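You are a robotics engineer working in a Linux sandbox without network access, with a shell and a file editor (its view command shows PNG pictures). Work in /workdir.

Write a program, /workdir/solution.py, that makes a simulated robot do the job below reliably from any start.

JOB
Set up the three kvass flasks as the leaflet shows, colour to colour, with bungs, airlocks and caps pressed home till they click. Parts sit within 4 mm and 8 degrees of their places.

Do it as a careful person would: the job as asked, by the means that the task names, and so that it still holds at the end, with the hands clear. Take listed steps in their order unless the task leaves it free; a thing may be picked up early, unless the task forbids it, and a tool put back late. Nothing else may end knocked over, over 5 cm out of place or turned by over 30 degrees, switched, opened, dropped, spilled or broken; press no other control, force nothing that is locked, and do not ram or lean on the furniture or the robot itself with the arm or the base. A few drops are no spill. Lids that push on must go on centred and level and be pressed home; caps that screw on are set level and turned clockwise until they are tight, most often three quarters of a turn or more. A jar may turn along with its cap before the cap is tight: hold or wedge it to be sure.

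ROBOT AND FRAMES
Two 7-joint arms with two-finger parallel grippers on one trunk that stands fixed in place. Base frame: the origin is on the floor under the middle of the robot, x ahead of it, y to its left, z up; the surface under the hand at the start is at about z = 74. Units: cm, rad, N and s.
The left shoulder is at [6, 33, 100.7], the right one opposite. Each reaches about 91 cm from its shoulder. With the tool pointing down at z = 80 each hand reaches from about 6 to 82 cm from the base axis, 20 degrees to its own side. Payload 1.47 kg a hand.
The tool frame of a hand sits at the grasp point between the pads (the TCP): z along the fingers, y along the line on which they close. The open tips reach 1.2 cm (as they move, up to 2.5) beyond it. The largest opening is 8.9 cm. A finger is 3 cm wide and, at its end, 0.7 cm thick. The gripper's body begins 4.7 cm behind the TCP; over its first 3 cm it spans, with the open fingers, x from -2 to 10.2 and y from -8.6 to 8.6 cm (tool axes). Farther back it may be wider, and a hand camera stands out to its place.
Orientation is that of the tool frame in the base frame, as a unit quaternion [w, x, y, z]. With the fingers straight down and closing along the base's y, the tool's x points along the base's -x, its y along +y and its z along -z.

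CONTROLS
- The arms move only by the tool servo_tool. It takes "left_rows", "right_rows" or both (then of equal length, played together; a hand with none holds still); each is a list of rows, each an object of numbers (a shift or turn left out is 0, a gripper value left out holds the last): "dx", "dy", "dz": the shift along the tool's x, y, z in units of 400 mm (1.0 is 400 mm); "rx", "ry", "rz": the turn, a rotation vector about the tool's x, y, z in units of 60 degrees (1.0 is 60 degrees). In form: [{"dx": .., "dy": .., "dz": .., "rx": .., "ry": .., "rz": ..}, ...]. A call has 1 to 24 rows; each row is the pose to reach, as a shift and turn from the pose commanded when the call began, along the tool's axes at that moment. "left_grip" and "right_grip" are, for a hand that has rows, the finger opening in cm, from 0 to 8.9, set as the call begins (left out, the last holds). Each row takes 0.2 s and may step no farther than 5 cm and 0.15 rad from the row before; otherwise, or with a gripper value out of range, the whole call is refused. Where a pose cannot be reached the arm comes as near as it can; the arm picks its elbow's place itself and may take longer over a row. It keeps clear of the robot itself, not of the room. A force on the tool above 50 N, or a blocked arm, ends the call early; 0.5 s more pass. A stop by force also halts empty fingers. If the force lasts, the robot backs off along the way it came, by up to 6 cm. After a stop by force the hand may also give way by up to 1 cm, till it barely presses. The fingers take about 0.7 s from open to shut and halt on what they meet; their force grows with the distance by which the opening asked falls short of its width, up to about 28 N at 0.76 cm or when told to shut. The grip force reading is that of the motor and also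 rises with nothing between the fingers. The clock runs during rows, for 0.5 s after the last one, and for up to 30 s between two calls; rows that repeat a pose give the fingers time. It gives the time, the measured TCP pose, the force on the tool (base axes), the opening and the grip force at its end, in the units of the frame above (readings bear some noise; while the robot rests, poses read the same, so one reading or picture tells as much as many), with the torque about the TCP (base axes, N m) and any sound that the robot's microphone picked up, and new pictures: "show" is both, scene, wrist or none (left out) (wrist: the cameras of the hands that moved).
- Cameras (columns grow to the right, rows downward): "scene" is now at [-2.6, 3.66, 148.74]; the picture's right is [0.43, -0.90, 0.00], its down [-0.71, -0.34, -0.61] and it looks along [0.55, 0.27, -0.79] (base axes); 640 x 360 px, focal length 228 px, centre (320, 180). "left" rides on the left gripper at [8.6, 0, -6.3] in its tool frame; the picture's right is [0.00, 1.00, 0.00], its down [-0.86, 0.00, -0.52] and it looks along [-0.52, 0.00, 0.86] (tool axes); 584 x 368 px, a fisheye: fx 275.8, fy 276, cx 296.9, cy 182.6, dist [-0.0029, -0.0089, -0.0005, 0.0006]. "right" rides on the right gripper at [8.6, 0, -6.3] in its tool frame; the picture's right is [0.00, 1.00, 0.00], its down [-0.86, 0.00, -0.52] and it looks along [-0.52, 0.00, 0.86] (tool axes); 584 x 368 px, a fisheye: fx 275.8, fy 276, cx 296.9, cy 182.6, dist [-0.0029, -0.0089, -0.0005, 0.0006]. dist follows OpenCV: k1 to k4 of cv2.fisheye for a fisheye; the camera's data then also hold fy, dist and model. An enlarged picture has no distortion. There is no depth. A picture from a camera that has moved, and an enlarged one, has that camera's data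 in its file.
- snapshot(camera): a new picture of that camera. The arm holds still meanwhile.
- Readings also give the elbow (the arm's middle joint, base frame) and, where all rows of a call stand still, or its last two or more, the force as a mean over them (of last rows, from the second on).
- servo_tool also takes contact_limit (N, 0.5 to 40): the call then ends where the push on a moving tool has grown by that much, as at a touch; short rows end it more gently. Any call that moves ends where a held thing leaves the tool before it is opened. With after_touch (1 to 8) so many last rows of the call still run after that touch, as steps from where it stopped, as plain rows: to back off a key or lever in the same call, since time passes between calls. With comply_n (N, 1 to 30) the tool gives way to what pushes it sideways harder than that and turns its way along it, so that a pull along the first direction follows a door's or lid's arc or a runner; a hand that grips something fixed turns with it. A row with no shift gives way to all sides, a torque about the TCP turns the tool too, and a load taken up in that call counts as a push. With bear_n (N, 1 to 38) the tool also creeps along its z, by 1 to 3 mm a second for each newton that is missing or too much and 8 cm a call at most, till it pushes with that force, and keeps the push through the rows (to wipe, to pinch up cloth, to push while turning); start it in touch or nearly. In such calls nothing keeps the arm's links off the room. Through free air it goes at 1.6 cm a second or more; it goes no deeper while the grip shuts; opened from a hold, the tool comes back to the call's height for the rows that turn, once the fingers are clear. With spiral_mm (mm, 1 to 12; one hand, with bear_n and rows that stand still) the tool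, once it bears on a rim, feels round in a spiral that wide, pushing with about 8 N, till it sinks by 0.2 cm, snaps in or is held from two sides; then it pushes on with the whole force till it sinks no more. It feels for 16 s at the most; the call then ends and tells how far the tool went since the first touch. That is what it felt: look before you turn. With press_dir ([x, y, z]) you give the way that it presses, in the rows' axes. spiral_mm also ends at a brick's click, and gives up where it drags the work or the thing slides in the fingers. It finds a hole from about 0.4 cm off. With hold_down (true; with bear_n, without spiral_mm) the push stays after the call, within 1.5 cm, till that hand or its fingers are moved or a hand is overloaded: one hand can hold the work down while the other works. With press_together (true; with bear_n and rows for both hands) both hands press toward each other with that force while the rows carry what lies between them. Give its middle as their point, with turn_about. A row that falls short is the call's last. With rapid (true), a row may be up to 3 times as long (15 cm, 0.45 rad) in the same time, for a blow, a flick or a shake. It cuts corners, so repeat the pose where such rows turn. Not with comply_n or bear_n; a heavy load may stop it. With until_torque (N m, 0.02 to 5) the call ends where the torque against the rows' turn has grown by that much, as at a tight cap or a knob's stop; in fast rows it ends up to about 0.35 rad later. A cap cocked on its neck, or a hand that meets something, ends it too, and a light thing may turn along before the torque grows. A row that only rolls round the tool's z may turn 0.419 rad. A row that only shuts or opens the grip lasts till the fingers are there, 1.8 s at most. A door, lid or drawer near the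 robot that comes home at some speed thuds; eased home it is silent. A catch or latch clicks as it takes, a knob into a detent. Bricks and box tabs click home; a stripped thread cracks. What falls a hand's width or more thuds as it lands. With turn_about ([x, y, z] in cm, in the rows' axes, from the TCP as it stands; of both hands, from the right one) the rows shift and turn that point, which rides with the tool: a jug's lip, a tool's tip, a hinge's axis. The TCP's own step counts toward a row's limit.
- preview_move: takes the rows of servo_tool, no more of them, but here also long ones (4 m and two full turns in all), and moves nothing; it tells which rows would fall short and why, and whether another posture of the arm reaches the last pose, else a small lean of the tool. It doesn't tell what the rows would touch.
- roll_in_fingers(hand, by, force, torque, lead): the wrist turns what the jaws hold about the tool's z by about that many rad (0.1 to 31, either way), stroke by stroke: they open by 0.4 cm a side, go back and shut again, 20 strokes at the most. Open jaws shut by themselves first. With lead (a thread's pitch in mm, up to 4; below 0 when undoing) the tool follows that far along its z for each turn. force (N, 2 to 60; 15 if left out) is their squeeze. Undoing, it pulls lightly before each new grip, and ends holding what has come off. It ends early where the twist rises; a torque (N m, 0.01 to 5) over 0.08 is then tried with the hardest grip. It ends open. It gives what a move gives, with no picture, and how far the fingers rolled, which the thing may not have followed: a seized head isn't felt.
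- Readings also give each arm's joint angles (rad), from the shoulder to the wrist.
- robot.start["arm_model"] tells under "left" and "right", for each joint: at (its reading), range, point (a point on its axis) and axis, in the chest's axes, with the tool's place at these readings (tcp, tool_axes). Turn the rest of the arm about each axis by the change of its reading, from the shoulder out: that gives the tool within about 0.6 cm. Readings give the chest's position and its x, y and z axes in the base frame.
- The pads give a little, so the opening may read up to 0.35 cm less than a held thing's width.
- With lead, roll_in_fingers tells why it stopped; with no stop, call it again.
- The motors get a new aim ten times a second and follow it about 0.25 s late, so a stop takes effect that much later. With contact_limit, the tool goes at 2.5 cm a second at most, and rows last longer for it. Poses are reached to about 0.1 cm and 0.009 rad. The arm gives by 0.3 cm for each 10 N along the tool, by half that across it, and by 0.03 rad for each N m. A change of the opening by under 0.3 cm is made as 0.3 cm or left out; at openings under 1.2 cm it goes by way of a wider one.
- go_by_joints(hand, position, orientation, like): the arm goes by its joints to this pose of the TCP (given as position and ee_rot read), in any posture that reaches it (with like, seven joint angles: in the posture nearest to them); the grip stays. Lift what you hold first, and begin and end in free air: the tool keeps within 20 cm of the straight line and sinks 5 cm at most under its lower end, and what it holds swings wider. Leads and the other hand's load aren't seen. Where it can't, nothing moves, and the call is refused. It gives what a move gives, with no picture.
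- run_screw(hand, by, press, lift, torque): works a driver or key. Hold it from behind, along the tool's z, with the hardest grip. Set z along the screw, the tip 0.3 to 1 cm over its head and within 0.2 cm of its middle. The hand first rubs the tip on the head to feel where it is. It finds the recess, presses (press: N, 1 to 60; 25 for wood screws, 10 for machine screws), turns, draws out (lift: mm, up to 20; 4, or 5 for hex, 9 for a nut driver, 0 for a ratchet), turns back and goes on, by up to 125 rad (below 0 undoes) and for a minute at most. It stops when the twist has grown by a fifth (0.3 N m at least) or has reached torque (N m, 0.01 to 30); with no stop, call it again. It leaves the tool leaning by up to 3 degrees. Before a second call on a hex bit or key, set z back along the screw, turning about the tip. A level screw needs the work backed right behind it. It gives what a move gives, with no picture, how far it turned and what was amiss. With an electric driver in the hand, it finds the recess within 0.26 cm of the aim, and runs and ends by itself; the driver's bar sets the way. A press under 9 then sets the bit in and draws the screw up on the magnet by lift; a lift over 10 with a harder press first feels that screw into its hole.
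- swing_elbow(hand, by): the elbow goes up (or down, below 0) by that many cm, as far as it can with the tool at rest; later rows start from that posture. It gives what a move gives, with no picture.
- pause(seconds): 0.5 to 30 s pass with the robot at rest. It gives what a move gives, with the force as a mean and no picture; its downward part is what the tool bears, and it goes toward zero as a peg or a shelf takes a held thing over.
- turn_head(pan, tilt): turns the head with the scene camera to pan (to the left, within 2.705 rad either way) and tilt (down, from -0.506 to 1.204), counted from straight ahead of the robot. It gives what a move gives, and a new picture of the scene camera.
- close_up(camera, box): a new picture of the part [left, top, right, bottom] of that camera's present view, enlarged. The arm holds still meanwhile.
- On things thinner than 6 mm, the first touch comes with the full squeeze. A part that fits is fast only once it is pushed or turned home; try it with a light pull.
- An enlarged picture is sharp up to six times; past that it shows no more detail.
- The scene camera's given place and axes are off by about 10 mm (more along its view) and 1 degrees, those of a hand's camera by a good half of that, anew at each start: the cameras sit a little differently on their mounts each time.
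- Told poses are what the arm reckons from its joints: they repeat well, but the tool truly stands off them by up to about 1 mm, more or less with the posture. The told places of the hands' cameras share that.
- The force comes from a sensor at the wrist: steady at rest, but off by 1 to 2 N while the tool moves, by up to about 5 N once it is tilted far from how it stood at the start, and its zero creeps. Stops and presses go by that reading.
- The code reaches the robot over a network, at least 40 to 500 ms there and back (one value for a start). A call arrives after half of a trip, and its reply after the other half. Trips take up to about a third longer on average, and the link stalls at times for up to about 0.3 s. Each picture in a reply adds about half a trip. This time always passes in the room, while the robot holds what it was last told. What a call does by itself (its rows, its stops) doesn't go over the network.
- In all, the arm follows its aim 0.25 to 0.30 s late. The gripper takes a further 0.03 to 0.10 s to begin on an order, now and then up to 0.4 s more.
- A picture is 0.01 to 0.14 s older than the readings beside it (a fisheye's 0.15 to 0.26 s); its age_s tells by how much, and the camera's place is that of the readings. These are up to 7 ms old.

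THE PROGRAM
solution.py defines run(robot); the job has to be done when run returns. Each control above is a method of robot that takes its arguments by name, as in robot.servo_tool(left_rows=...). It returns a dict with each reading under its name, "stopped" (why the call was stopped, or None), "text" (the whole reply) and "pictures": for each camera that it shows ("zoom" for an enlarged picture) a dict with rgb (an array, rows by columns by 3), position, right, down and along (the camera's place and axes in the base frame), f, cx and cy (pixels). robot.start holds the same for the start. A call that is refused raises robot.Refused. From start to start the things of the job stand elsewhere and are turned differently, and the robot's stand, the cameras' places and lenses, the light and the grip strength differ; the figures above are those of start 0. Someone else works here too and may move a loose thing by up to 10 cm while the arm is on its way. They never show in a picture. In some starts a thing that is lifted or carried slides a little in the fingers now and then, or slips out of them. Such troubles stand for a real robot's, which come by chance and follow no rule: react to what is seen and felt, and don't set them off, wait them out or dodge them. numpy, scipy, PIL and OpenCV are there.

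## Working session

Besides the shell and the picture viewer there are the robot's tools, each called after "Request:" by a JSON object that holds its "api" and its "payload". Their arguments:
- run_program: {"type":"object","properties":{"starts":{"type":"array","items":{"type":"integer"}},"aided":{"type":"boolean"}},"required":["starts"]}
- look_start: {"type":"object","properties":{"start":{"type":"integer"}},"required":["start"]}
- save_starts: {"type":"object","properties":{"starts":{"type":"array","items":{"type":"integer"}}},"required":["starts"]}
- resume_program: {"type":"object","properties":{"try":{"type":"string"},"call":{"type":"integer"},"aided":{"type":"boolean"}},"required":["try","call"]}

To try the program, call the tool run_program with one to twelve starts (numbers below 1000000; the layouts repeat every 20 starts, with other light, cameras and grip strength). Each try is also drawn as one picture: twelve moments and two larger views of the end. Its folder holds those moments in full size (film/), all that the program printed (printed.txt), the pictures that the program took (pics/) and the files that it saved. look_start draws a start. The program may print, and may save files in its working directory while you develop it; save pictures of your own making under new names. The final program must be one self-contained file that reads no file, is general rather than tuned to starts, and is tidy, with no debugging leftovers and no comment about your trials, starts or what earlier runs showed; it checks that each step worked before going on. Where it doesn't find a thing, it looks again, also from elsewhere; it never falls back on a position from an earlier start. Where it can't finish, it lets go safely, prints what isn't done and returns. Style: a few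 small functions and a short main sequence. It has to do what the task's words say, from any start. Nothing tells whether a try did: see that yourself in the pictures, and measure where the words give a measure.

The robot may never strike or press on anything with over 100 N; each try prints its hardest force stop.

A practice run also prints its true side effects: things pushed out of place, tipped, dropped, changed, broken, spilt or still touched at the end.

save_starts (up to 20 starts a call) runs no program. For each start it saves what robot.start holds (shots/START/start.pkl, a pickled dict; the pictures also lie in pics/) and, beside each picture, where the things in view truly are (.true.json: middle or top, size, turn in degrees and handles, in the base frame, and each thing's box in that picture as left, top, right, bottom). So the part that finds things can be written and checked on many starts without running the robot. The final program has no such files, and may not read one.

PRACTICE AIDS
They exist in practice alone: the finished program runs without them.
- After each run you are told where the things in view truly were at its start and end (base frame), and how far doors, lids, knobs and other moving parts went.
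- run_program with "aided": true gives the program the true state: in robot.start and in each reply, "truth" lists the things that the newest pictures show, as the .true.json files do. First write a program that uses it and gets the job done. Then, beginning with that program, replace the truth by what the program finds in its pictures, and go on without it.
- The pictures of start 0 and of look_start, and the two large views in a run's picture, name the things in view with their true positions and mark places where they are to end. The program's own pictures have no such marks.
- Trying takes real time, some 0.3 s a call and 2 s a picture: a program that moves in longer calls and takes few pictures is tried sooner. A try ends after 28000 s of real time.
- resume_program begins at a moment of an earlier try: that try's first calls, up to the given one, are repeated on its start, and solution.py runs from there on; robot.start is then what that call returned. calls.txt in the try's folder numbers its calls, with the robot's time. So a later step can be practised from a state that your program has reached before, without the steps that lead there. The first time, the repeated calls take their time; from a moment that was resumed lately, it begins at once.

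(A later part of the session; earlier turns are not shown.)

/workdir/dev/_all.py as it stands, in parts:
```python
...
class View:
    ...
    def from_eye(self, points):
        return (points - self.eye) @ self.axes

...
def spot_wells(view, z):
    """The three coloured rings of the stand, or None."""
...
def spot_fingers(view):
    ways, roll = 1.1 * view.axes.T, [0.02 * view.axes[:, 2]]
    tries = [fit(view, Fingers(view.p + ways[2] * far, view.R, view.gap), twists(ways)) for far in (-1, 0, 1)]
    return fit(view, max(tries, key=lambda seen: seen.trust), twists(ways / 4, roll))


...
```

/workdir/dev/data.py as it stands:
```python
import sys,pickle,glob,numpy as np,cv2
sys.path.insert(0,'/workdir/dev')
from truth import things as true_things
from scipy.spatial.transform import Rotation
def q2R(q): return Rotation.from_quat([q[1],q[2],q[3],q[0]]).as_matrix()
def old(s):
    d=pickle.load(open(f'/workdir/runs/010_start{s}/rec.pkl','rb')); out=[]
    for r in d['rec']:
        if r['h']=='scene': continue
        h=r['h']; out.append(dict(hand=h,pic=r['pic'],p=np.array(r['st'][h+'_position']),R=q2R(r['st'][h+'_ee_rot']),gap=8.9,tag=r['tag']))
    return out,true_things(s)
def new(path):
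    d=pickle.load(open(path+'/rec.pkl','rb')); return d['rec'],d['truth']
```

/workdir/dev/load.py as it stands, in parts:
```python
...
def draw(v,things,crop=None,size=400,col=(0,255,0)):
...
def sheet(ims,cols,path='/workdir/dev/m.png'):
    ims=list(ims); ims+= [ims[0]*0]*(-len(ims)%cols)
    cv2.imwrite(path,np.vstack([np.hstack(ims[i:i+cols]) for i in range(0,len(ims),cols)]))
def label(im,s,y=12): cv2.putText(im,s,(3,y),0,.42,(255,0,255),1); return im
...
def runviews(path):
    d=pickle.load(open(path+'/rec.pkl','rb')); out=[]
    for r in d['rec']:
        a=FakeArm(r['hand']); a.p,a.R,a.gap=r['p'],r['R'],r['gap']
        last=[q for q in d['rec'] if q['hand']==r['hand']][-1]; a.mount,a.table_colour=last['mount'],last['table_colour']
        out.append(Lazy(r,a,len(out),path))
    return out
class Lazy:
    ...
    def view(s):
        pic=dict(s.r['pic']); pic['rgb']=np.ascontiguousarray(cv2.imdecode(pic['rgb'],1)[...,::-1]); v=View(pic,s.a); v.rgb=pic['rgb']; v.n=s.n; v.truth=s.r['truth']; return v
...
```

Request:
{"api": "run_program", "payload": {"starts": [23,24,26,28,29,30,31,33,35,36,37,39], "aided": true}}

```text
start 23: the program ran to its end; ended at 818 s after 560 calls; force stops 0; side effects: none; picture: runs/027_start23/film.png
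truly, at the start (base frame, cm): flask stand middle [58.1, 10.5, 75.4], turned -85.0 degrees; red kvass flask middle [58.4, 32.4, 79.9], turned -128.0 degrees; float bell middle [43.0, 22.3, 75.7], turned 51.0 degrees; yellow kvass flask middle [73.1, 22.5, 79.9], turned 80.0 degrees; float bell middle [72.1, 36.8, 75.7], turned 167.0 degrees; blue kvass flask middle [47.0, 34.4, 79.9], turned -44.0 degrees; float bell middle [68.8, 12.3, 75.7], turned -6.0 degrees; red bung middle [41.8, -19.4, 75.2], turned 141.0 degrees; red airlock middle [50.0, -14.8, 75.8], turned -110.0 degrees; red dust cap middle [49.4, -22.7, 75.2], turned 33.0 degrees; yellow bung middle [65.6, -13.9, 75.2], turned -81.0 degrees; yellow airlock middle [57.4, -26.1, 75.8], turned -3.0 degrees; yellow dust cap middle [46.9, 1.2, 75.2], turned 151.0 degrees; blue bung middle [42.1, -12.3, 75.2], turned -176.0 degrees; blue airlock middle [58.3, -11.8, 75.8], turned -35.0 degrees; blue dust cap middle [71.4, 2.2, 75.2], turned 106.0 degrees
truly, at the end (base frame, cm): flask stand middle [58.2, 10.4, 75.4], turned -85.0 degrees; red kvass flask middle [57.3, 19.2, 81.2], turned -144.0 degrees; float bell middle [57.3, 19.1, 92.4], turned 48.0 degrees; yellow kvass flask middle [58.2, 10.3, 81.2], turned 94.0 degrees; float bell middle [58.2, 10.3, 92.4], turned 150.0 degrees; blue kvass flask middle [59.1, 1.6, 81.2], turned -74.0 degrees; float bell middle [59.1, 1.6, 92.4], turned -22.0 degrees; red bung middle [57.3, 19.2, 87.1], turned -173.0 degrees; red airlock middle [57.3, 19.2, 89.9], turned -132.0 degrees; red dust cap middle [57.3, 19.2, 93.6], turned -12.0 degrees; yellow bung middle [58.2, 10.3, 87.1], turned -139.0 degrees; yellow airlock middle [58.2, 10.3, 89.9], turned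 -124.0 degrees; yellow dust cap middle [58.2, 10.3, 93.6], turned 166.0 degrees; blue bung middle [59.1, 1.6, 87.1], turned -147.0 degrees; blue airlock middle [59.1, 1.6, 89.9], turned -134.0 degrees; blue dust cap middle [59.1, 1.6, 93.6], turned 136.0 degrees
The red flask is set up.
The yellow flask is set up.
The blue flask is set up.

start 24: the program ran to its end; ended at 816 s after 565 calls; force stops 0; side effects: none; picture: runs/027_start24/film.png
truly, at the start (base frame, cm): flask stand middle [45.5, 8.0, 75.4], turned -90.0 degrees; red kvass flask middle [33.2, 17.4, 79.9], turned 44.0 degrees; float bell middle [54.9, 9.4, 75.7], turned -22.0 degrees; yellow kvass flask middle [52.2, 35.7, 79.9], turned -42.0 degrees; float bell middle [60.9, 35.8, 75.7], turned -128.0 degrees; blue kvass flask middle [33.3, 39.0, 79.9], turned 179.0 degrees; float bell middle [54.8, 4.2, 75.7], turned -71.0 degrees; red bung middle [53.3, -27.5, 75.2], turned 160.0 degrees; red airlock middle [25.2, -16.7, 75.8], turned -112.0 degrees; red dust cap middle [41.8, -22.1, 75.2], turned 93.0 degrees; yellow bung middle [31.9, 5.5, 75.2], turned -59.0 degrees; yellow airlock middle [40.8, -14.0, 75.8], turned -14.0 degrees; yellow dust cap middle [32.0, -27.9, 75.2], turned 30.0 degrees; blue bung middle [50.2, -14.5, 75.2], turned 147.0 degrees; blue airlock middle [33.6, -5.7, 75.8], turned -180.0 degrees; blue dust cap middle [27.9, -5.7, 75.2], turned 92.0 degrees
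truly, at the end (base frame, cm): flask stand middle [45.5, 8.0, 75.4], turned -90.0 degrees; red kvass flask middle [45.6, 16.8, 81.2], turned 44.0 degrees; float bell middle [45.5, 8.0, 92.4], turned -112.0 degrees; yellow kvass flask middle [45.6, 8.1, 81.2], turned -71.0 degrees; float bell middle [45.6, 16.8, 92.4], turned -158.0 degrees; blue kvass flask middle [45.6, -0.8, 81.2], turned 134.0 degrees; float bell middle [45.6, -0.8, 92.4], turned 170.0 degrees; red bung middle [45.6, 16.8, 87.1], turned -123.0 degrees; red airlock middle [45.6, 16.8, 89.9], turned 175.0 degrees; red dust cap middle [45.6, 16.8, 93.6], turned 122.0 degrees; yellow bung middle [45.6, 8.1, 87.1], turned -75.0 degrees; yellow airlock middle [45.6, 8.1, 89.9], turned 180.0 degrees; yellow dust cap middle [45.6, 8.1, 93.6], turned 75.0 degrees; blue bung middle [45.6, -0.8, 87.1], turned 163.0 degrees; blue airlock middle [45.6, -0.8, 89.9], turned 162.0 degrees; blue dust cap middle [45.6, -0.8, 93.6], turned 106.0 degrees
The yellow flask: it is gone from between the fingers.
The red flask is set up.
The yellow flask is set up.
The blue flask is set up.

start 26: the program ran to its end; ended at 761 s after 552 calls; force stops 0; side effects: none; picture: runs/027_start26/film.png
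truly, at the start (base frame, cm): flask stand middle [45.0, 13.8, 75.4], turned -87.0 degrees; red kvass flask middle [30.1, 9.2, 79.9], turned -67.0 degrees; float bell middle [45.2, 41.2, 75.7], turned -83.0 degrees; yellow kvass flask middle [31.2, 26.1, 79.9], turned -153.0 degrees; float bell middle [63.0, 34.2, 75.7], turned 126.0 degrees; blue kvass flask middle [37.5, 42.3, 79.9], turned -156.0 degrees; float bell middle [60.6, 27.5, 75.7], turned -153.0 degrees; red bung middle [56.6, 12.8, 75.2], turned 96.0 degrees; red airlock middle [67.8, -23.7, 75.8], turned -89.0 degrees; red dust cap middle [26.8, 0.1, 75.2], turned 30.0 degrees; yellow bung middle [28.9, -12.4, 75.2], turned -92.0 degrees; yellow airlock middle [41.5, -13.2, 75.8], turned -76.0 degrees; yellow dust cap middle [38.1, -19.8, 75.2], turned -175.0 degrees; blue bung middle [46.9, -22.8, 75.2], turned 36.0 degrees; blue airlock middle [50.8, -14.5, 75.8], turned -15.0 degrees; blue dust cap middle [34.7, -3.4, 75.2], turned -119.0 degrees
truly, at the end (base frame, cm): flask stand middle [45.0, 13.8, 75.4], turned -87.0 degrees; red kvass flask middle [44.7, 22.6, 81.2], turned -37.0 degrees; float bell middle [45.6, 5.1, 92.4], turned -129.0 degrees; yellow kvass flask middle [45.2, 13.7, 81.2], turned -168.0 degrees; float bell middle [44.7, 22.6, 92.4], turned 113.0 degrees; blue kvass flask middle [45.5, 5.1, 81.2], turned 144.0 degrees; float bell middle [45.1, 13.7, 92.4], turned -165.0 degrees; red bung middle [44.7, 22.6, 87.1], turned 97.0 degrees; red airlock middle [44.7, 22.6, 89.9], turned 153.0 degrees; red dust cap middle [44.7, 22.6, 93.6], turned 75.0 degrees; yellow bung middle [45.2, 13.7, 87.1], turned -52.0 degrees; yellow airlock middle [45.2, 13.7, 89.9], turned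 168.0 degrees; yellow dust cap middle [45.2, 13.7, 93.6], turned -146.0 degrees; blue bung middle [45.5, 5.1, 87.1], turned 68.0 degrees; blue airlock middle [45.5, 5.1, 89.9], turned 153.0 degrees; blue dust cap middle [45.5, 5.1, 93.6], turned -104.0 degrees
The red flask is set up.
The yellow flask is set up.
The blue flask is set up.

start 28: the program ran to its end; ended at 1052 s after 616 calls; force stops 0; side effects: none; picture: runs/027_start28/film.png
truly, at the start (base frame, cm): flask stand middle [60.4, 7.4, 75.4], turned -90.0 degrees; red kvass flask middle [67.9, 37.7, 79.9], turned 153.0 degrees; float bell middle [63.5, 27.9, 75.7], turned -93.0 degrees; yellow kvass flask middle [71.8, 24.0, 79.9], turned -85.0 degrees; float bell middle [43.4, 10.7, 75.7], turned 79.0 degrees; blue kvass flask middle [44.9, 19.1, 79.9], turned -90.0 degrees; float bell middle [73.0, 6.5, 75.7], turned 66.0 degrees; red bung middle [45.2, -1.2, 75.2], turned 2.0 degrees; red airlock middle [47.2, -20.3, 75.8], turned -95.0 degrees; red dust cap middle [58.9, -28.2, 75.2], turned 97.0 degrees; yellow bung middle [41.5, -8.6, 75.2], turned 171.0 degrees; yellow airlock middle [48.7, -27.4, 75.8], turned -66.0 degrees; yellow dust cap middle [57.6, -12.4, 75.2], turned -115.0 degrees; blue bung middle [48.0, -12.9, 75.2], turned 127.0 degrees; blue airlock middle [50.6, 7.3, 75.8], turned -177.0 degrees; blue dust cap middle [47.6, -34.2, 75.2], turned -116.0 degrees
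truly, at the end (base frame, cm): flask stand middle [60.4, 7.5, 75.4], turned -90.0 degrees; red kvass flask middle [60.5, 16.3, 81.2], turned 138.0 degrees; float bell middle [60.5, 7.3, 92.4], turned -91.0 degrees; yellow kvass flask middle [60.5, 7.4, 81.2], turned -86.0 degrees; float bell middle [60.5, 16.2, 92.4], turned 92.0 degrees; blue kvass flask middle [60.5, -1.3, 81.2], turned -135.0 degrees; float bell middle [60.6, -1.4, 92.4], turned 16.0 degrees; red bung middle [60.5, 16.3, 87.1], turned 33.0 degrees; red airlock middle [60.5, 16.3, 89.9], turned 167.0 degrees; red dust cap middle [60.5, 16.3, 93.6], turned 23.0 degrees; yellow bung middle [60.5, 7.4, 87.1], turned -158.0 degrees; yellow airlock middle [60.5, 7.4, 89.9], turned 154.0 degrees; yellow dust cap middle [60.5, 7.4, 93.6], turned -70.0 degrees; blue bung middle [60.5, -1.3, 87.1], turned 112.0 degrees; blue airlock middle [60.5, -1.3, 89.9], turned 176.0 degrees; blue dust cap middle [60.5, -1.3, 93.6], turned -56.0 degrees
The red airlock: it is gone from between the fingers.
The red flask is set up.
The yellow flask is set up.
The blue flask is set up.

start 29: the program ran to its end; ended at 1017 s after 662 calls; force stops 0; side effects: none; picture: runs/027_start29/film.png
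truly, at the start (base frame, cm): flask stand middle [54.5, 0.2, 75.4], turned -87.0 degrees; red kvass flask middle [51.9, 33.6, 79.9], turned -167.0 degrees; float bell middle [62.0, 18.1, 75.7], turned 164.0 degrees; yellow kvass flask middle [76.3, 23.3, 79.9], turned -126.0 degrees; float bell middle [45.1, 7.5, 75.7], turned -42.0 degrees; blue kvass flask middle [50.0, 20.6, 79.9], turned -114.0 degrees; float bell middle [66.6, 10.3, 75.7], turned -90.0 degrees; red bung middle [52.1, -34.7, 75.2], turned 39.0 degrees; red airlock middle [74.0, -37.9, 75.8], turned -81.0 degrees; red dust cap middle [48.1, -24.1, 75.2], turned -110.0 degrees; yellow bung middle [41.9, -13.7, 75.2], turned 171.0 degrees; yellow airlock middle [60.0, -28.8, 75.8], turned -140.0 degrees; yellow dust cap middle [56.4, -18.5, 75.2], turned 7.0 degrees; blue bung middle [61.0, -37.8, 75.2], turned -151.0 degrees; blue airlock middle [67.7, -7.3, 75.8], turned -128.0 degrees; blue dust cap middle [37.3, 13.5, 75.2], turned -66.0 degrees
truly, at the end (base frame, cm): flask stand middle [54.5, 0.2, 75.4], turned -87.0 degrees; red kvass flask middle [54.0, 9.0, 81.2], turned 162.0 degrees; float bell middle [54.6, 0.3, 92.4], turned 105.0 degrees; yellow kvass flask middle [54.5, 0.3, 81.2], turned -124.0 degrees; float bell middle [54.0, 9.1, 92.4], turned -43.0 degrees; blue kvass flask middle [55.0, -8.6, 81.2], turned -169.0 degrees; float bell middle [55.0, -8.7, 92.4], turned -62.0 degrees; red bung middle [54.0, 9.0, 87.1], turned 112.0 degrees; red airlock middle [54.0, 9.0, 89.9], turned -125.0 degrees; red dust cap middle [54.0, 9.0, 93.6], turned -71.0 degrees; yellow bung middle [54.5, 0.3, 87.1], turned -174.0 degrees; yellow airlock middle [54.5, 0.3, 89.9], turned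 153.0 degrees; yellow dust cap middle [54.5, 0.3, 93.6], turned 37.0 degrees; blue bung middle [55.0, -8.6, 87.1], turned -120.0 degrees; blue airlock middle [55.0, -8.6, 89.9], turned 109.0 degrees; blue dust cap middle [55.0, -8.6, 93.6], turned -96.0 degrees
The red cap: the arm can't get there.
The yellow cap: it is gone from between the fingers.
The red flask is set up.
The yellow flask is set up.
The blue flask is set up.

start 30: the program ran to its end; ended at 940 s after 597 calls; force stops 0; side effects: none; picture: runs/027_start30/film.png
truly, at the start (base frame, cm): flask stand middle [63.1, 11.5, 75.4], turned -92.0 degrees; red kvass flask middle [46.4, 23.3, 79.9], turned 80.0 degrees; float bell middle [72.6, 10.5, 75.7], turned 122.0 degrees; yellow kvass flask middle [67.9, 35.1, 79.9], turned 162.0 degrees; float bell middle [64.4, -9.6, 75.7], turned -145.0 degrees; blue kvass flask middle [50.8, 39.7, 79.9], turned 12.0 degrees; float bell middle [74.6, 17.6, 75.7], turned -21.0 degrees; red bung middle [61.1, -15.4, 75.2], turned 118.0 degrees; red airlock middle [70.1, -23.9, 75.8], turned 39.0 degrees; red dust cap middle [51.0, 2.3, 75.2], turned 168.0 degrees; yellow bung middle [43.6, 1.9, 75.2], turned 122.0 degrees; yellow airlock middle [49.8, 11.6, 75.8], turned -112.0 degrees; yellow dust cap middle [85.9, -21.0, 75.2], turned 54.0 degrees; blue bung middle [52.3, -4.8, 75.2], turned -33.0 degrees; blue airlock middle [50.3, -21.6, 75.8], turned -75.0 degrees; blue dust cap middle [49.8, -13.4, 75.2], turned 20.0 degrees
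truly, at the end (base frame, cm): flask stand middle [63.2, 11.5, 75.4], turned -92.0 degrees; red kvass flask middle [63.6, 20.3, 81.2], turned 72.0 degrees; float bell middle [62.9, 2.5, 92.4], turned 137.0 degrees; yellow kvass flask middle [63.2, 11.6, 81.2], turned 132.0 degrees; float bell middle [63.2, 11.5, 92.4], turned -104.0 degrees; blue kvass flask middle [63.0, 2.6, 81.2], turned -47.0 degrees; float bell middle [63.5, 20.3, 92.4], turned -65.0 degrees; red bung middle [63.6, 20.3, 87.1], turned 179.0 degrees; red airlock middle [63.6, 20.3, 89.9], turned 176.0 degrees; red dust cap middle [63.6, 20.3, 93.6], turned -163.0 degrees; yellow bung middle [63.2, 11.6, 87.1], turned 138.0 degrees; yellow airlock middle [63.2, 11.6, 89.9], turned 178.0 degrees; yellow dust cap middle [63.2, 11.6, 93.6], turned 95.0 degrees; blue bung middle [63.0, 2.6, 87.1], turned -62.0 degrees; blue airlock middle [63.0, 2.6, 89.9], turned -144.0 degrees; blue dust cap middle [63.0, 2.6, 93.6], turned 67.0 degrees
The red flask: the arm can't get there.
The red flask: it isn't where it was.
The red flask is set up.
The yellow flask is set up.
The blue flask is set up.

start 31: the program ran to its end; ended at 901 s after 598 calls; force stops 0; side effects: none; picture: runs/027_start31/film.png
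truly, at the start (base frame, cm): flask stand middle [51.1, 12.1, 75.4], turned -85.0 degrees; red kvass flask middle [41.1, 42.3, 79.9], turned 143.0 degrees; float bell middle [64.5, 7.0, 75.7], turned 178.0 degrees; yellow kvass flask middle [75.2, 34.8, 79.9], turned -180.0 degrees; float bell middle [61.5, 35.2, 75.7], turned -69.0 degrees; blue kvass flask middle [37.9, 11.6, 79.9], turned 8.0 degrees; float bell middle [66.6, 28.2, 75.7], turned -114.0 degrees; red bung middle [55.0, -26.9, 75.2], turned 50.0 degrees; red airlock middle [73.7, -27.7, 75.8], turned 27.0 degrees; red dust cap middle [50.4, -14.8, 75.2], turned -2.0 degrees; yellow bung middle [35.7, 2.2, 75.2], turned 111.0 degrees; yellow airlock middle [37.5, -11.9, 75.8], turned -151.0 degrees; yellow dust cap middle [35.2, -27.3, 75.2], turned 41.0 degrees; blue bung middle [56.0, -7.9, 75.2], turned -83.0 degrees; blue airlock middle [48.2, -27.9, 75.8], turned -5.0 degrees; blue dust cap middle [38.7, 22.8, 75.2], turned -179.0 degrees
truly, at the end (base frame, cm): flask stand middle [51.1, 12.1, 75.4], turned -85.0 degrees; red kvass flask middle [50.4, 20.9, 81.2], turned 109.0 degrees; float bell middle [50.4, 20.8, 92.4], turned -168.0 degrees; yellow kvass flask middle [51.2, 12.0, 81.2], turned 60.0 degrees; float bell middle [51.3, 12.1, 92.4], turned -101.0 degrees; blue kvass flask middle [51.8, 3.2, 81.2], turned 8.0 degrees; float bell middle [51.8, 3.2, 92.4], turned -142.0 degrees; red bung middle [50.4, 20.9, 87.1], turned -14.0 degrees; red airlock middle [50.4, 20.9, 89.9], turned -131.0 degrees; red dust cap middle [50.4, 20.9, 93.6], turned 28.0 degrees; yellow bung middle [51.2, 12.0, 87.1], turned 124.0 degrees; yellow airlock middle [51.2, 12.0, 89.9], turned -146.0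 degrees; yellow dust cap middle [51.2, 12.0, 93.6], turned 120.0 degrees; blue bung middle [51.8, 3.2, 87.1], turned -83.0 degrees; blue airlock middle [51.8, 3.2, 89.9], turned -136.0 degrees; blue dust cap middle [51.8, 3.2, 93.6], turned 151.0 degrees
The yellow cap: the arm can't get there.
The red flask is set up.
The yellow flask is set up.
The blue flask is set up.

start 33: the program ran to its end; ended at 944 s after 639 calls; force stops 0; side effects: none; picture: runs/027_start33/film.png
truly, at the start (base frame, cm): flask stand middle [55.0, 11.4, 75.4], turned -89.0 degrees; red kvass flask middle [72.2, 41.2, 79.9], turned -5.0 degrees; float bell middle [66.8, 6.6, 75.7], turned 76.0 degrees; yellow kvass flask middle [60.7, 32.7, 79.9], turned -117.0 degrees; float bell middle [52.2, 34.3, 75.7], turned -111.0 degrees; blue kvass flask middle [38.8, 26.0, 79.9], turned 79.0 degrees; float bell middle [46.0, 20.7, 75.7], turned -83.0 degrees; red bung middle [43.4, -5.0, 75.2], turned -139.0 degrees; red airlock middle [75.3, -26.1, 75.8], turned -163.0 degrees; red dust cap middle [39.5, -12.8, 75.2], turned -104.0 degrees; yellow bung middle [67.5, -28.5, 75.2], turned 130.0 degrees; yellow airlock middle [51.4, -16.1, 75.8], turned -130.0 degrees; yellow dust cap middle [60.5, -23.9, 75.2], turned -176.0 degrees; blue bung middle [39.4, 7.6, 75.2], turned -22.0 degrees; blue airlock middle [70.5, -1.9, 75.8], turned 85.0 degrees; blue dust cap middle [66.5, 17.3, 75.2], turned -17.0 degrees
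truly, at the end (base frame, cm): flask stand middle [55.1, 11.4, 75.4], turned -89.0 degrees; red kvass flask middle [55.1, 20.2, 81.2], turned 9.0 degrees; float bell middle [55.2, 2.5, 92.4], turned 29.0 degrees; yellow kvass flask middle [55.0, 11.5, 81.2], turned -147.0 degrees; float bell middle [55.0, 20.2, 92.4], turned -127.0 degrees; blue kvass flask middle [55.2, 2.5, 81.2], turned 64.0 degrees; float bell middle [54.9, 11.4, 92.4], turned -67.0 degrees; red bung middle [55.1, 20.2, 87.1], turned -109.0 degrees; red airlock middle [55.1, 20.2, 89.9], turned -132.0 degrees; red dust cap middle [55.1, 20.2, 93.6], turned -59.0 degrees; yellow bung middle [55.0, 11.5, 87.1], turned -168.0 degrees; yellow airlock middle [55.0, 11.5, 89.9], turned 177.0 degrees; yellow dust cap middle [55.0, 11.5, 93.6], turned 80.0 degrees; blue bung middle [55.2, 2.5, 87.1], turned -6.0 degrees; blue airlock middle [55.2, 2.5, 89.9], turned 153.0 degrees; blue dust cap middle [55.2, 2.5, 93.6], turned -32.0 degrees
Moving a part: the fingers met something.
The red flask is set up.
The yellow flask is set up.
The blue flask is set up.

start 35: the program ran to its end; ended at 936 s after 594 calls; force stops 0; side effects: none; picture: runs/027_start35/film.png
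truly, at the start (base frame, cm): flask stand middle [60.5, 8.0, 75.4], turned -90.0 degrees; red kvass flask middle [56.2, 41.2, 79.9], turned 3.0 degrees; float bell middle [73.0, 9.4, 75.7], turned 43.0 degrees; yellow kvass flask middle [66.8, 32.0, 79.9], turned -143.0 degrees; float bell middle [75.5, 0.1, 75.7], turned -77.0 degrees; blue kvass flask middle [48.3, 31.5, 79.9], turned 171.0 degrees; float bell middle [51.5, 14.7, 75.7], turned -178.0 degrees; red bung middle [57.6, -28.1, 75.2], turned 143.0 degrees; red airlock middle [53.5, -10.1, 75.8], turned -139.0 degrees; red dust cap middle [47.6, 3.5, 75.2], turned -66.0 degrees; yellow bung middle [45.7, -9.0, 75.2], turned 152.0 degrees; yellow airlock middle [61.5, -15.1, 75.8], turned -101.0 degrees; yellow dust cap middle [44.4, 12.0, 75.2], turned -69.0 degrees; blue bung middle [66.5, -28.4, 75.2], turned -48.0 degrees; blue airlock middle [69.7, 1.4, 75.8], turned -57.0 degrees; blue dust cap middle [46.7, -26.7, 75.2], turned 101.0 degrees
truly, at the end (base frame, cm): flask stand middle [60.5, 8.0, 75.4], turned -90.0 degrees; red kvass flask middle [60.7, 16.9, 81.2], turned -11.0 degrees; float bell middle [60.6, 7.8, 92.4], turned -47.0 degrees; yellow kvass flask middle [60.6, 7.9, 81.2], turned -173.0 degrees; float bell middle [60.6, -0.7, 92.4], turned -47.0 degrees; blue kvass flask middle [60.7, -0.8, 81.2], turned 111.0 degrees; float bell middle [60.7, 16.9, 92.4], turned -162.0 degrees; red bung middle [60.7, 16.9, 87.1], turned 84.0 degrees; red airlock middle [60.7, 16.9, 89.9], turned -168.0 degrees; red dust cap middle [60.7, 16.9, 93.6], turned -35.0 degrees; yellow bung middle [60.6, 7.9, 87.1], turned 168.0 degrees; yellow airlock middle [60.6, 7.9, 89.9], turned -144.0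 degrees; yellow dust cap middle [60.6, 7.9, 93.6], turned -82.0 degrees; blue bung middle [60.7, -0.8, 87.1], turned -2.0 degrees; blue airlock middle [60.7, -0.8, 89.9], turned 151.0 degrees; blue dust cap middle [60.7, -0.8, 93.6], turned 132.0 degrees
The red flask is set up.
The yellow flask is set up.
The blue flask is set up.

start 36: the program ran to its end; ended at 1039 s after 555 calls; force stops 0; side effects: none; picture: runs/027_start36/film.png
truly, at the start (base frame, cm): flask stand middle [45.6, 8.6, 75.4], turned -91.0 degrees; red kvass flask middle [46.2, 33.5, 79.9], turned 120.0 degrees; float bell middle [33.8, 4.9, 75.7], turned -126.0 degrees; yellow kvass flask middle [57.7, 31.8, 79.9], turned 171.0 degrees; float bell middle [55.5, 6.6, 75.7], turned 32.0 degrees; blue kvass flask middle [31.3, 13.3, 79.9], turned 157.0 degrees; float bell middle [32.8, -11.6, 75.7], turned 161.0 degrees; red bung middle [28.0, 2.9, 75.2], turned 33.0 degrees; red airlock middle [40.6, -29.8, 75.8], turned -80.0 degrees; red dust cap middle [30.0, -25.1, 75.2], turned -82.0 degrees; yellow bung middle [50.0, -26.4, 75.2], turned 126.0 degrees; yellow airlock middle [43.1, -16.1, 75.8], turned -129.0 degrees; yellow dust cap middle [34.2, -3.8, 75.2], turned -6.0 degrees; blue bung middle [51.4, -16.3, 75.2], turned -119.0 degrees; blue airlock middle [65.0, -30.2, 75.8], turned -12.0 degrees; blue dust cap middle [31.1, -17.9, 75.2], turned -14.0 degrees
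truly, at the end (base frame, cm): flask stand middle [45.6, 8.6, 75.4], turned -91.0 degrees; red kvass flask middle [45.9, 17.5, 81.2], turned 90.0 degrees; float bell middle [45.8, 8.6, 92.4], turned -111.0 degrees; yellow kvass flask middle [45.7, 8.7, 81.2], turned 141.0 degrees; float bell middle [45.5, -0.2, 92.4], turned -57.0 degrees; blue kvass flask middle [45.6, -0.1, 81.2], turned 158.0 degrees; float bell middle [45.9, 17.4, 92.4], turned -167.0 degrees; red bung middle [45.9, 17.5, 87.1], turned 61.0 degrees; red airlock middle [45.9, 17.5, 89.9], turned -61.0 degrees; red dust cap middle [45.9, 17.5, 93.6], turned -37.0 degrees; yellow bung middle [45.7, 8.7, 87.1], turned 156.0 degrees; yellow airlock middle [45.7, 8.7, 89.9], turned 153.0 degrees; yellow dust cap middle [45.7, 8.7, 93.6], turned 24.0 degrees; blue bung middle [45.6, -0.1, 87.1], turned -134.0 degrees; blue airlock middle [45.6, -0.1, 89.9], turned 153.0 degrees; blue dust cap middle [45.6, -0.1, 93.6], turned 16.0 degrees
The red flask is set up.
The yellow flask is set up.
The blue flask is set up.

start 37: the program ran to its end; ended at 63 s after 32 calls; force stops 0; side effects: none; picture: runs/027_start37/film.png
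truly, at the start (base frame, cm): flask stand middle [55.5, 3.0, 75.4], turned -90.0 degrees; red kvass flask middle [43.7, 36.8, 79.9], turned -6.0 degrees; float bell middle [67.4, 28.8, 75.7], turned -79.0 degrees; yellow kvass flask middle [67.3, 14.7, 79.9], turned -14.0 degrees; float bell middle [41.0, -3.4, 75.7], turned -179.0 degrees; blue kvass flask middle [39.7, 20.3, 79.9], turned 107.0 degrees; float bell middle [54.7, 23.9, 75.7], turned -167.0 degrees; red bung middle [48.5, -21.9, 75.2], turned -35.0 degrees; red airlock middle [48.6, -32.7, 75.8], turned -20.0 degrees; red dust cap middle [44.2, 9.7, 75.2], turned 22.0 degrees; yellow bung middle [39.7, -11.5, 75.2], turned 38.0 degrees; yellow airlock middle [67.2, 4.0, 75.8], turned -64.0 degrees; yellow dust cap middle [57.3, -33.6, 75.2], turned -161.0 degrees; blue bung middle [59.3, -25.7, 75.2], turned 39.0 degrees; blue airlock middle [66.8, -5.3, 75.8], turned 42.0 degrees; blue dust cap middle [55.9, -18.3, 75.2], turned 106.0 degrees
truly, at the end (base frame, cm): flask stand middle [55.5, 3.0, 75.4], turned -90.0 degrees; red kvass flask middle [43.7, 36.8, 79.9], turned -6.0 degrees; float bell middle [67.4, 28.8, 75.7], turned -79.0 degrees; yellow kvass flask middle [67.3, 14.7, 79.9], turned -14.0 degrees; float bell middle [41.0, -3.4, 75.7], turned -179.0 degrees; blue kvass flask middle [39.7, 20.3, 79.9], turned 107.0 degrees; float bell middle [54.7, 23.9, 75.7], turned -167.0 degrees; red bung middle [48.5, -21.9, 75.2], turned -35.0 degrees; red airlock middle [48.6, -32.7, 75.8], turned -20.0 degrees; red dust cap middle [44.2, 9.7, 75.2], turned 22.0 degrees; yellow bung middle [39.7, -11.5, 75.2], turned 38.0 degrees; yellow airlock middle [67.2, 4.0, 75.8], turned -64.0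 degrees; yellow dust cap middle [57.3, -33.6, 75.2], turned -161.0 degrees; blue bung middle [59.3, -25.7, 75.2], turned 39.0 degrees; blue airlock middle [66.8, -5.3, 75.8], turned 42.0 degrees; blue dust cap middle [55.9, -18.3, 75.2], turned 106.0 degrees
^^^^
  File "solution.py", line 1157, in survey
    wells = calibrate(arm, [view for view in views if view.arm is arm], TABLE + STAND_SIZE[2])
  File "solution.py", line 1539, in g
    _log(name,fmt(r,*a)); return r
              ~~~^^^^^^
  File "solution.py", line 1543, in <lambda>
    _wrap('calibrate',lambda r,a,*_:f"{a.name} {a.mount*[1,1,1,100,100,100]} rms {calibrate.res[:-6].std():.2f} n {len(calibrate.res)} {r and r['yellow'].foot}")
                                                                                  ^^^^^^^^^^^^^
AttributeError: 'function' object has no attribute 'res'

start 39: the program ran to its end; ended at 1028 s after 609 calls; force stops 0; side effects: none; picture: runs/027_start39/film.png
truly, at the start (base frame, cm): flask stand middle [60.5, 8.0, 75.4], turned -90.0 degrees; red kvass flask middle [48.2, 24.5, 79.9], turned -62.0 degrees; float bell middle [69.1, 26.9, 75.7], turned 117.0 degrees; yellow kvass flask middle [65.9, 37.3, 79.9], turned 120.0 degrees; float bell middle [72.1, 20.3, 75.7], turned 15.0 degrees; blue kvass flask middle [42.4, 7.8, 79.9], turned 19.0 degrees; float bell middle [62.2, -9.2, 75.7], turned -18.0 degrees; red bung middle [79.5, -26.9, 75.2], turned -79.0 degrees; red airlock middle [50.9, 1.4, 75.8], turned 114.0 degrees; red dust cap middle [58.7, -15.8, 75.2], turned 121.0 degrees; yellow bung middle [50.6, 13.4, 75.2], turned -84.0 degrees; yellow airlock middle [73.6, 3.9, 75.8], turned 148.0 degrees; yellow dust cap middle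 [50.9, -20.7, 75.2], turned 165.0 degrees; blue bung middle [46.7, -8.1, 75.2], turned -156.0 degrees; blue airlock middle [61.4, -27.5, 75.8], turned -121.0 degrees; blue dust cap middle [42.7, -28.3, 75.2], turned 152.0 degrees
truly, at the end (base frame, cm): flask stand middle [60.5, 8.0, 75.4], turned -90.0 degrees; red kvass flask middle [60.7, 16.7, 81.2], turned -62.0 degrees; float bell middle [60.7, 16.7, 92.4], turned 89.0 degrees; yellow kvass flask middle [60.6, 8.1, 81.2], turned 89.0 degrees; float bell middle [60.6, 8.0, 92.4], turned -17.0 degrees; blue kvass flask middle [60.7, -0.8, 81.2], turned 3.0 degrees; float bell middle [60.7, -0.7, 92.4], turned -2.0 degrees; red bung middle [60.7, 16.7, 87.1], turned -64.0 degrees; red airlock middle [60.7, 16.7, 89.9], turned -147.0 degrees; red dust cap middle [60.7, 16.7, 93.6], turned 60.0 degrees; yellow bung middle [60.6, 8.1, 87.1], turned -69.0 degrees; yellow airlock middle [60.6, 8.1, 89.9], turned 153.0 degrees; yellow dust cap middle [60.6, 8.1, 93.6], turned -135.0 degrees; blue bung middle [60.7, -0.8, 87.1], turned 175.0 degrees; blue airlock middle [60.7, -0.8, 89.9], turned 176.0 degrees; blue dust cap middle [60.7, -0.8, 93.6], turned -178.0 degrees
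The red flask is set up.
The yellow flask is set up.
The blue flask is set up.
```

```bash
cd /workdir && python3 dev/sum.py 027 200 14 | grep -v "^ *#.*DETOUR" | cut -c1-230 | head -120
```

```text
===== 027_start23  811.6
  #  388.8 red airlock left grasp [ 48.43 -14.18 77.18] y159 p-30 put [56.78 18.1 91.83] y60 p60 price 1.1
 446.1 l {'bear_n': 8, 'spiral_mm': 4} [56.68 17.91 91.74] F [0.2, 0.6, 8.2] gap 3.51 ['the left tool went since the first touch: [-0.02, 0.04, 0.0]']
  #  464.0 yellow airlock left grasp [ 57.37 -24.3 77.18] y87 p-30 put [57.12 9.47 91.83] y45 p60 price 1.9
 511.4 l {'bear_n': 8, 'spiral_mm': 4} [57.04 9.23 91.78] F [-0.3, -0.3, 2.4] gap 3.51 ['the left tool went since the first touch: [-0.02, 0.05, -1.82]', 'stopped in row 4 (left hand): it sank and bears agai
  #  521.1 blue airlock left grasp [ 59.06 -10.72 77.11] y60 p-15 put [57.96 0.78 91.41] y45 p75 price 2.3
 560.2 l {'bear_n': 8, 'spiral_mm': 4} [58.02 0.55 91.3 ] F [-0.6, -0.3, 3.7] gap 3.55 ['the left tool went since the first touch: [-0.02, 0.06, -1.81]', 'stopped in row 4 (left hand): it sank and bears agai
===== 027_start24  810.1
  #  138.6 yellow flask left grasp [52.01 35.66 86.34] y75 p0 put [45.51 7.98 87.64] y45 p0 price 0.0
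 150.3 v20 pick: yellow flask [52.63 35.8 79.92] tilt 0.0 tr 0.09 ERR [-1.87 -6.2 0.02] truetilt 0 moved [0.39 0.21 0. ]
 150.3 pick TROUBLE it is gone from between the fingers
===== 027_start26  755.1
  #  597.9 white bell left grasp [45.25 41.28 78.28] y75 p0 put [45.31 5.19 94.98] y30 p0 price 0.0
 622.4 measure_held v84 white bell [ 45.18 5.16 100.88] tilt 2.8 tr 0.88 ERR [-0.02 -0.04 -0.02] truetilt 0 slid [ 0.06 -0.01 -0. ] 3deg gap 2.08
===== 027_start28 1043.5
  #  438.7 red airlock right grasp [ 49.46 -19.98 77. ] y6 p-45 put [59.15 16.34 92.2 ] y0 p45 price 2.1
 456.8 v50 pick: red airlock [ 47.64 -19.81 75.82] tilt 90.0 tr 0.23 ERR [-9.06 -0.81 0.02] truetilt 90 moved [0.56 0.48 0. ]
 456.8 pick TROUBLE it is gone from between the fingers
===== 027_start29 1011.4
  #  517.1 yellow airlock right grasp [ 58.59 -27.17 77. ] y-230 p-45 put [53.28 0.54 92.2 ] y-15 p45 price 1.1
 542.7 preview open_route ['right hand would fall short: row 6, 7 (row 6: joint 7 at its end (1 is at the shoulder); short by 0.4 cm and 0.349 rad; another po']
 542.7 preview open_route ['right hand would fall short: row 5 (row 5: joint 7 at its end (1 is at the shoulder); short by 0.4 cm and 0.314 rad; another postu']
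  #  719.5 white bell left grasp [61.94 18.25 78.32] y90 p0 put [54.32 0.23 95.02] y30 p0 price 0.3
 744.5 measure_held v81 white bell [ 54.12 0.22 101.04] tilt 5.6 tr 0.86 ERR [-0.18 -0.08 0.14] truetilt 0 slid [ 0.17 0. -0.1 ] 6deg gap 2.04
  #  797.6 red cap left grasp [ 47.96 -23.77 76.98] y105 p-15 put [54.27 9.22 95.38] y45 p-15 price 0.9
 820.4 l {} [ 48.01 -23.76 97.24] F [0.8, -0.7, -0.1] gap 0.0 ['stopped in row 5 (left hand): the held thing left the tool']
 820.4 insert TROUBLE the arm can't get there
  #  890.7 yellow cap right grasp [ 56.3 -18.48 76.97] y-135 p0 put [54.42 0.23 95.37] y-30 p0 price 0.6
 907.8 v102 pick: yellow cap [ 56.62 -18.64 75.22] tilt 0.0 tr 0.08 ERR [-2.48 9.36 0.02] truetilt 0 moved [ 0.24 -0.15 0. ]
 907.8 pick TROUBLE it is gone from between the fingers
===== 027_start30  932.1
  #   95.7 red flask left grasp [46.33 23.25 86.3 ] y60 p0 put [63.35 20.32 87.6 ] y60 p0 price 0.5
 129.9 l {} [55.03 21.75 94.75] F [0.5, -0.1, 0.2] gap 0.0 ['stopped in row 5 (left hand): the held thing left the tool']
 129.9 insert TROUBLE the arm can't get there
 142.2 v16 <genexpr>: red flask [42.76 32.37 77.48] tilt 90.0 tr 0.38 ERR [ 1.86 -1.13 0.28] truetilt 93 moved [ 0.01 -0.01 0. ]
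  #  142.2 red flask left grasp [40.93 33.42 77.97] y150 p-55 put [63.11 19.9 80.98] y60 p35 price 2.6
 152.0 v17 <genexpr>: red flask [40.69 33.61 77.48] tilt 90.0 tr 0.36 ERR [-0.21 0.11 0.28] truetilt 93 moved [-0.09 0.04 0. ]
 152.0 v17 <genexpr>: red flask [42.73 32.44 77.48] tilt 90.0 tr 0.32 ERR [ 1.83 -1.06 0.28] truetilt 93 moved [-0.05 0.03 0. ]
 152.0 pick TROUBLE it isn't where it was
 171.1 v18 <genexpr>: red flask [42.76 32.39 77.48] tilt 90.0 tr 0.41 ERR [ 1.86 -1.11 0.28] truetilt 93 moved [-0.05 -0.02 0. ]
 171.1 v19 <genexpr>: red flask [42.87 32.44 77.48] tilt 90.0 tr 0.35 ERR [ 1.97 -1.06 0.28] truetilt 93 moved [-0.02 -0.08 0. ]
  #  171.1 red flask left grasp [41.06 33.54 77.97] y149 p-55 put [63.11 19.9 80.98] y60 p35 price 5.6
 186.0 v21 <genexpr>: red flask [42.9 32.52 77.48] tilt 90.0 tr 0.33 ERR [ 2. -0.98 0.28] truetilt 93 moved [-0. 0. 0.]
  #  534.0 yellow airlock right grasp [51.07 11.09 77.01] y-22 p-15 put [61.98 11.97 91.31] y-15 p75 price 1.7
 559.0 measure_held v65 yellow airlock [63.1 11.7 97.65] tilt 3.1 tr 0.79 ERR [ 0.1 -0. -0.05] truetilt 3 slid [-0.06 0.01 -0.14] 3deg gap 3.52
===== 027_start31  891.5
  #  649.8 white bell left grasp [61.45 35.24 78.24] y75 p0 put [51.12 11.9 94.94] y45 p0 price 0.0
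 674.1 measure_held v78 white bell [ 50.89 11.75 100.75] tilt 2.9 tr 0.88 ERR [-0.11 -0.15 0.05] truetilt 0 slid [ 0.11 -0.02 -0.08] 3deg gap 2.08
  #  768.4 yellow cap left grasp [ 35.06 -27.41 76.88] y-30 p8 put [50.96 11.8 95.28] y45 p8 price 0.4
 792.1 l {} [ 41.43 -11.22 102.46] F [-0.2, -0.6, -0.2] gap 0.0 ['heard: thud', 'stopped in row 11 (left hand): the held thing left the tool']
 792.1 insert TROUBLE the arm can't get there
===== 027_start33  937.7
 130.4 pick TROUBLE the fingers met something
 195.8 choose None blue airlock [45.06 3.35 75.83] [ 0. -1. 0.] 0.60
===== 027_start35  928.9
 163.4 choose None blue airlock [ 44.53 -17.99 75.76] [ 0.5 -0.87 0. ] 0.60
===== 027_start36 1031.0
  #  482.9 red airlock right grasp [ 42.48 -29.35 77.09] y-167 p33 put [46.51 16.39 91.84] y-60 p-57 price 4.5
 526.0 v52 measure_stack: red bung [45.86 17.51 87.1 ] tilt 0.0 tr 0.00 ERR [-0.04 0.11 -0. ] truetilt 0 moved [0. 0. 0.]
  #  550.4 yellow airlock right grasp [ 41.39 -14.73 76.98] y-219 p-45 put [44.59 8.94 92.18] y-15 p45 price 0.6
 581.5 preview open_route ['right hand would fall short: row 5, 6 (row 5: joint 7 at its end (1 is at the shoulder); short by 0.8 cm and 0.541 rad; another po']
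 581.5 preview open_route ["right hand would fall short: row 5 (row 5: the arm would meet the robot's body; short by 0.7 cm and 0.716 rad; another posture of "]
===== 027_start37 
Attrib teError: 'function' object has no attribute 'res'
===== 027_start39 1019.1
 179.6 choose None yellow airlock [ 44.52 -15.99 75.84] [ 0.87 -0.5 0. ] 0.60
 533.4 v53 pick: red airlock [50.37 1.34 75.84] tilt 90.0 tr 0.44 ERR [-0.53 -0.06 0.04] truetilt 90 moved [-0.28 -0.11 0. ]
  #  916.1 yellow cap left grasp [ 50.33 -20.38 77.01] y-15 p15 put [60.26 7.76 95.41] y45 p15 price 0.7
 934.4 v98 pick: yellow cap [ 50.46 -20.6 75.24] tilt 0.0 tr 0.51 ERR [-0.44 0.1 0.04] truetilt 0 moved [-0.27 -0.02 0. ]
  #  968.5 blue cap left grasp [ 42.41 -28. 77.01] y-30 p15 put [60.27 -0.79 95.41] y0 p15 price 1.1
 984.9 v104 pick: blue cap [ 42.36 -28.07 75.24] tilt 0.0 tr 0.50 ERR [-0.34 0.23 0.04] truetilt 0 moved [-0.29 0.05 0. ]
```

```bash
cd /workdir/dev && python3 - <<'E'
from load import *
V=runviews('/workdir/runs/027_start37'); ims=[]
for L in V:
    v=L.view(); w=spot_wells(v,76.9); f=spot_fingers(v)
    print(L.n,w and [round(t.trust,2) for t in w.values()],round(f.trust,2),v.from_eye(f.middle),v.size)
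    ims.append(label(draw(v,[f]+list((w or {}).values()),None,340),str(L.n)))
print(np.exp(V[-1].a.table_colour))
sheet(ims,4)
E
```

```text
0 None 0.41 [0.31 4.58 8.07] (584, 584)
1 [0.64, 0.58, 0.65] 0.57 [0.   4.75 7.79] (584, 584)
2 [0.7, 0.7, 0.67] 0.51 [0.   4.83 7.85] (584, 584)
3 None 0.68 [0.24 4.36 7.88] (584, 584)
4 None 0.57 [0.27 4.64 8.06] (584, 584)
5 [0.99, 0.58, 0.7] 0.29 [ 0.03  3.38 10.84] (584, 584)
6 None 0.59 [-0.  4. 10.] (584, 584)
7 None 0.42 [1.23 3.16 9.47] (584, 584)
[125. 130. 134.]
```

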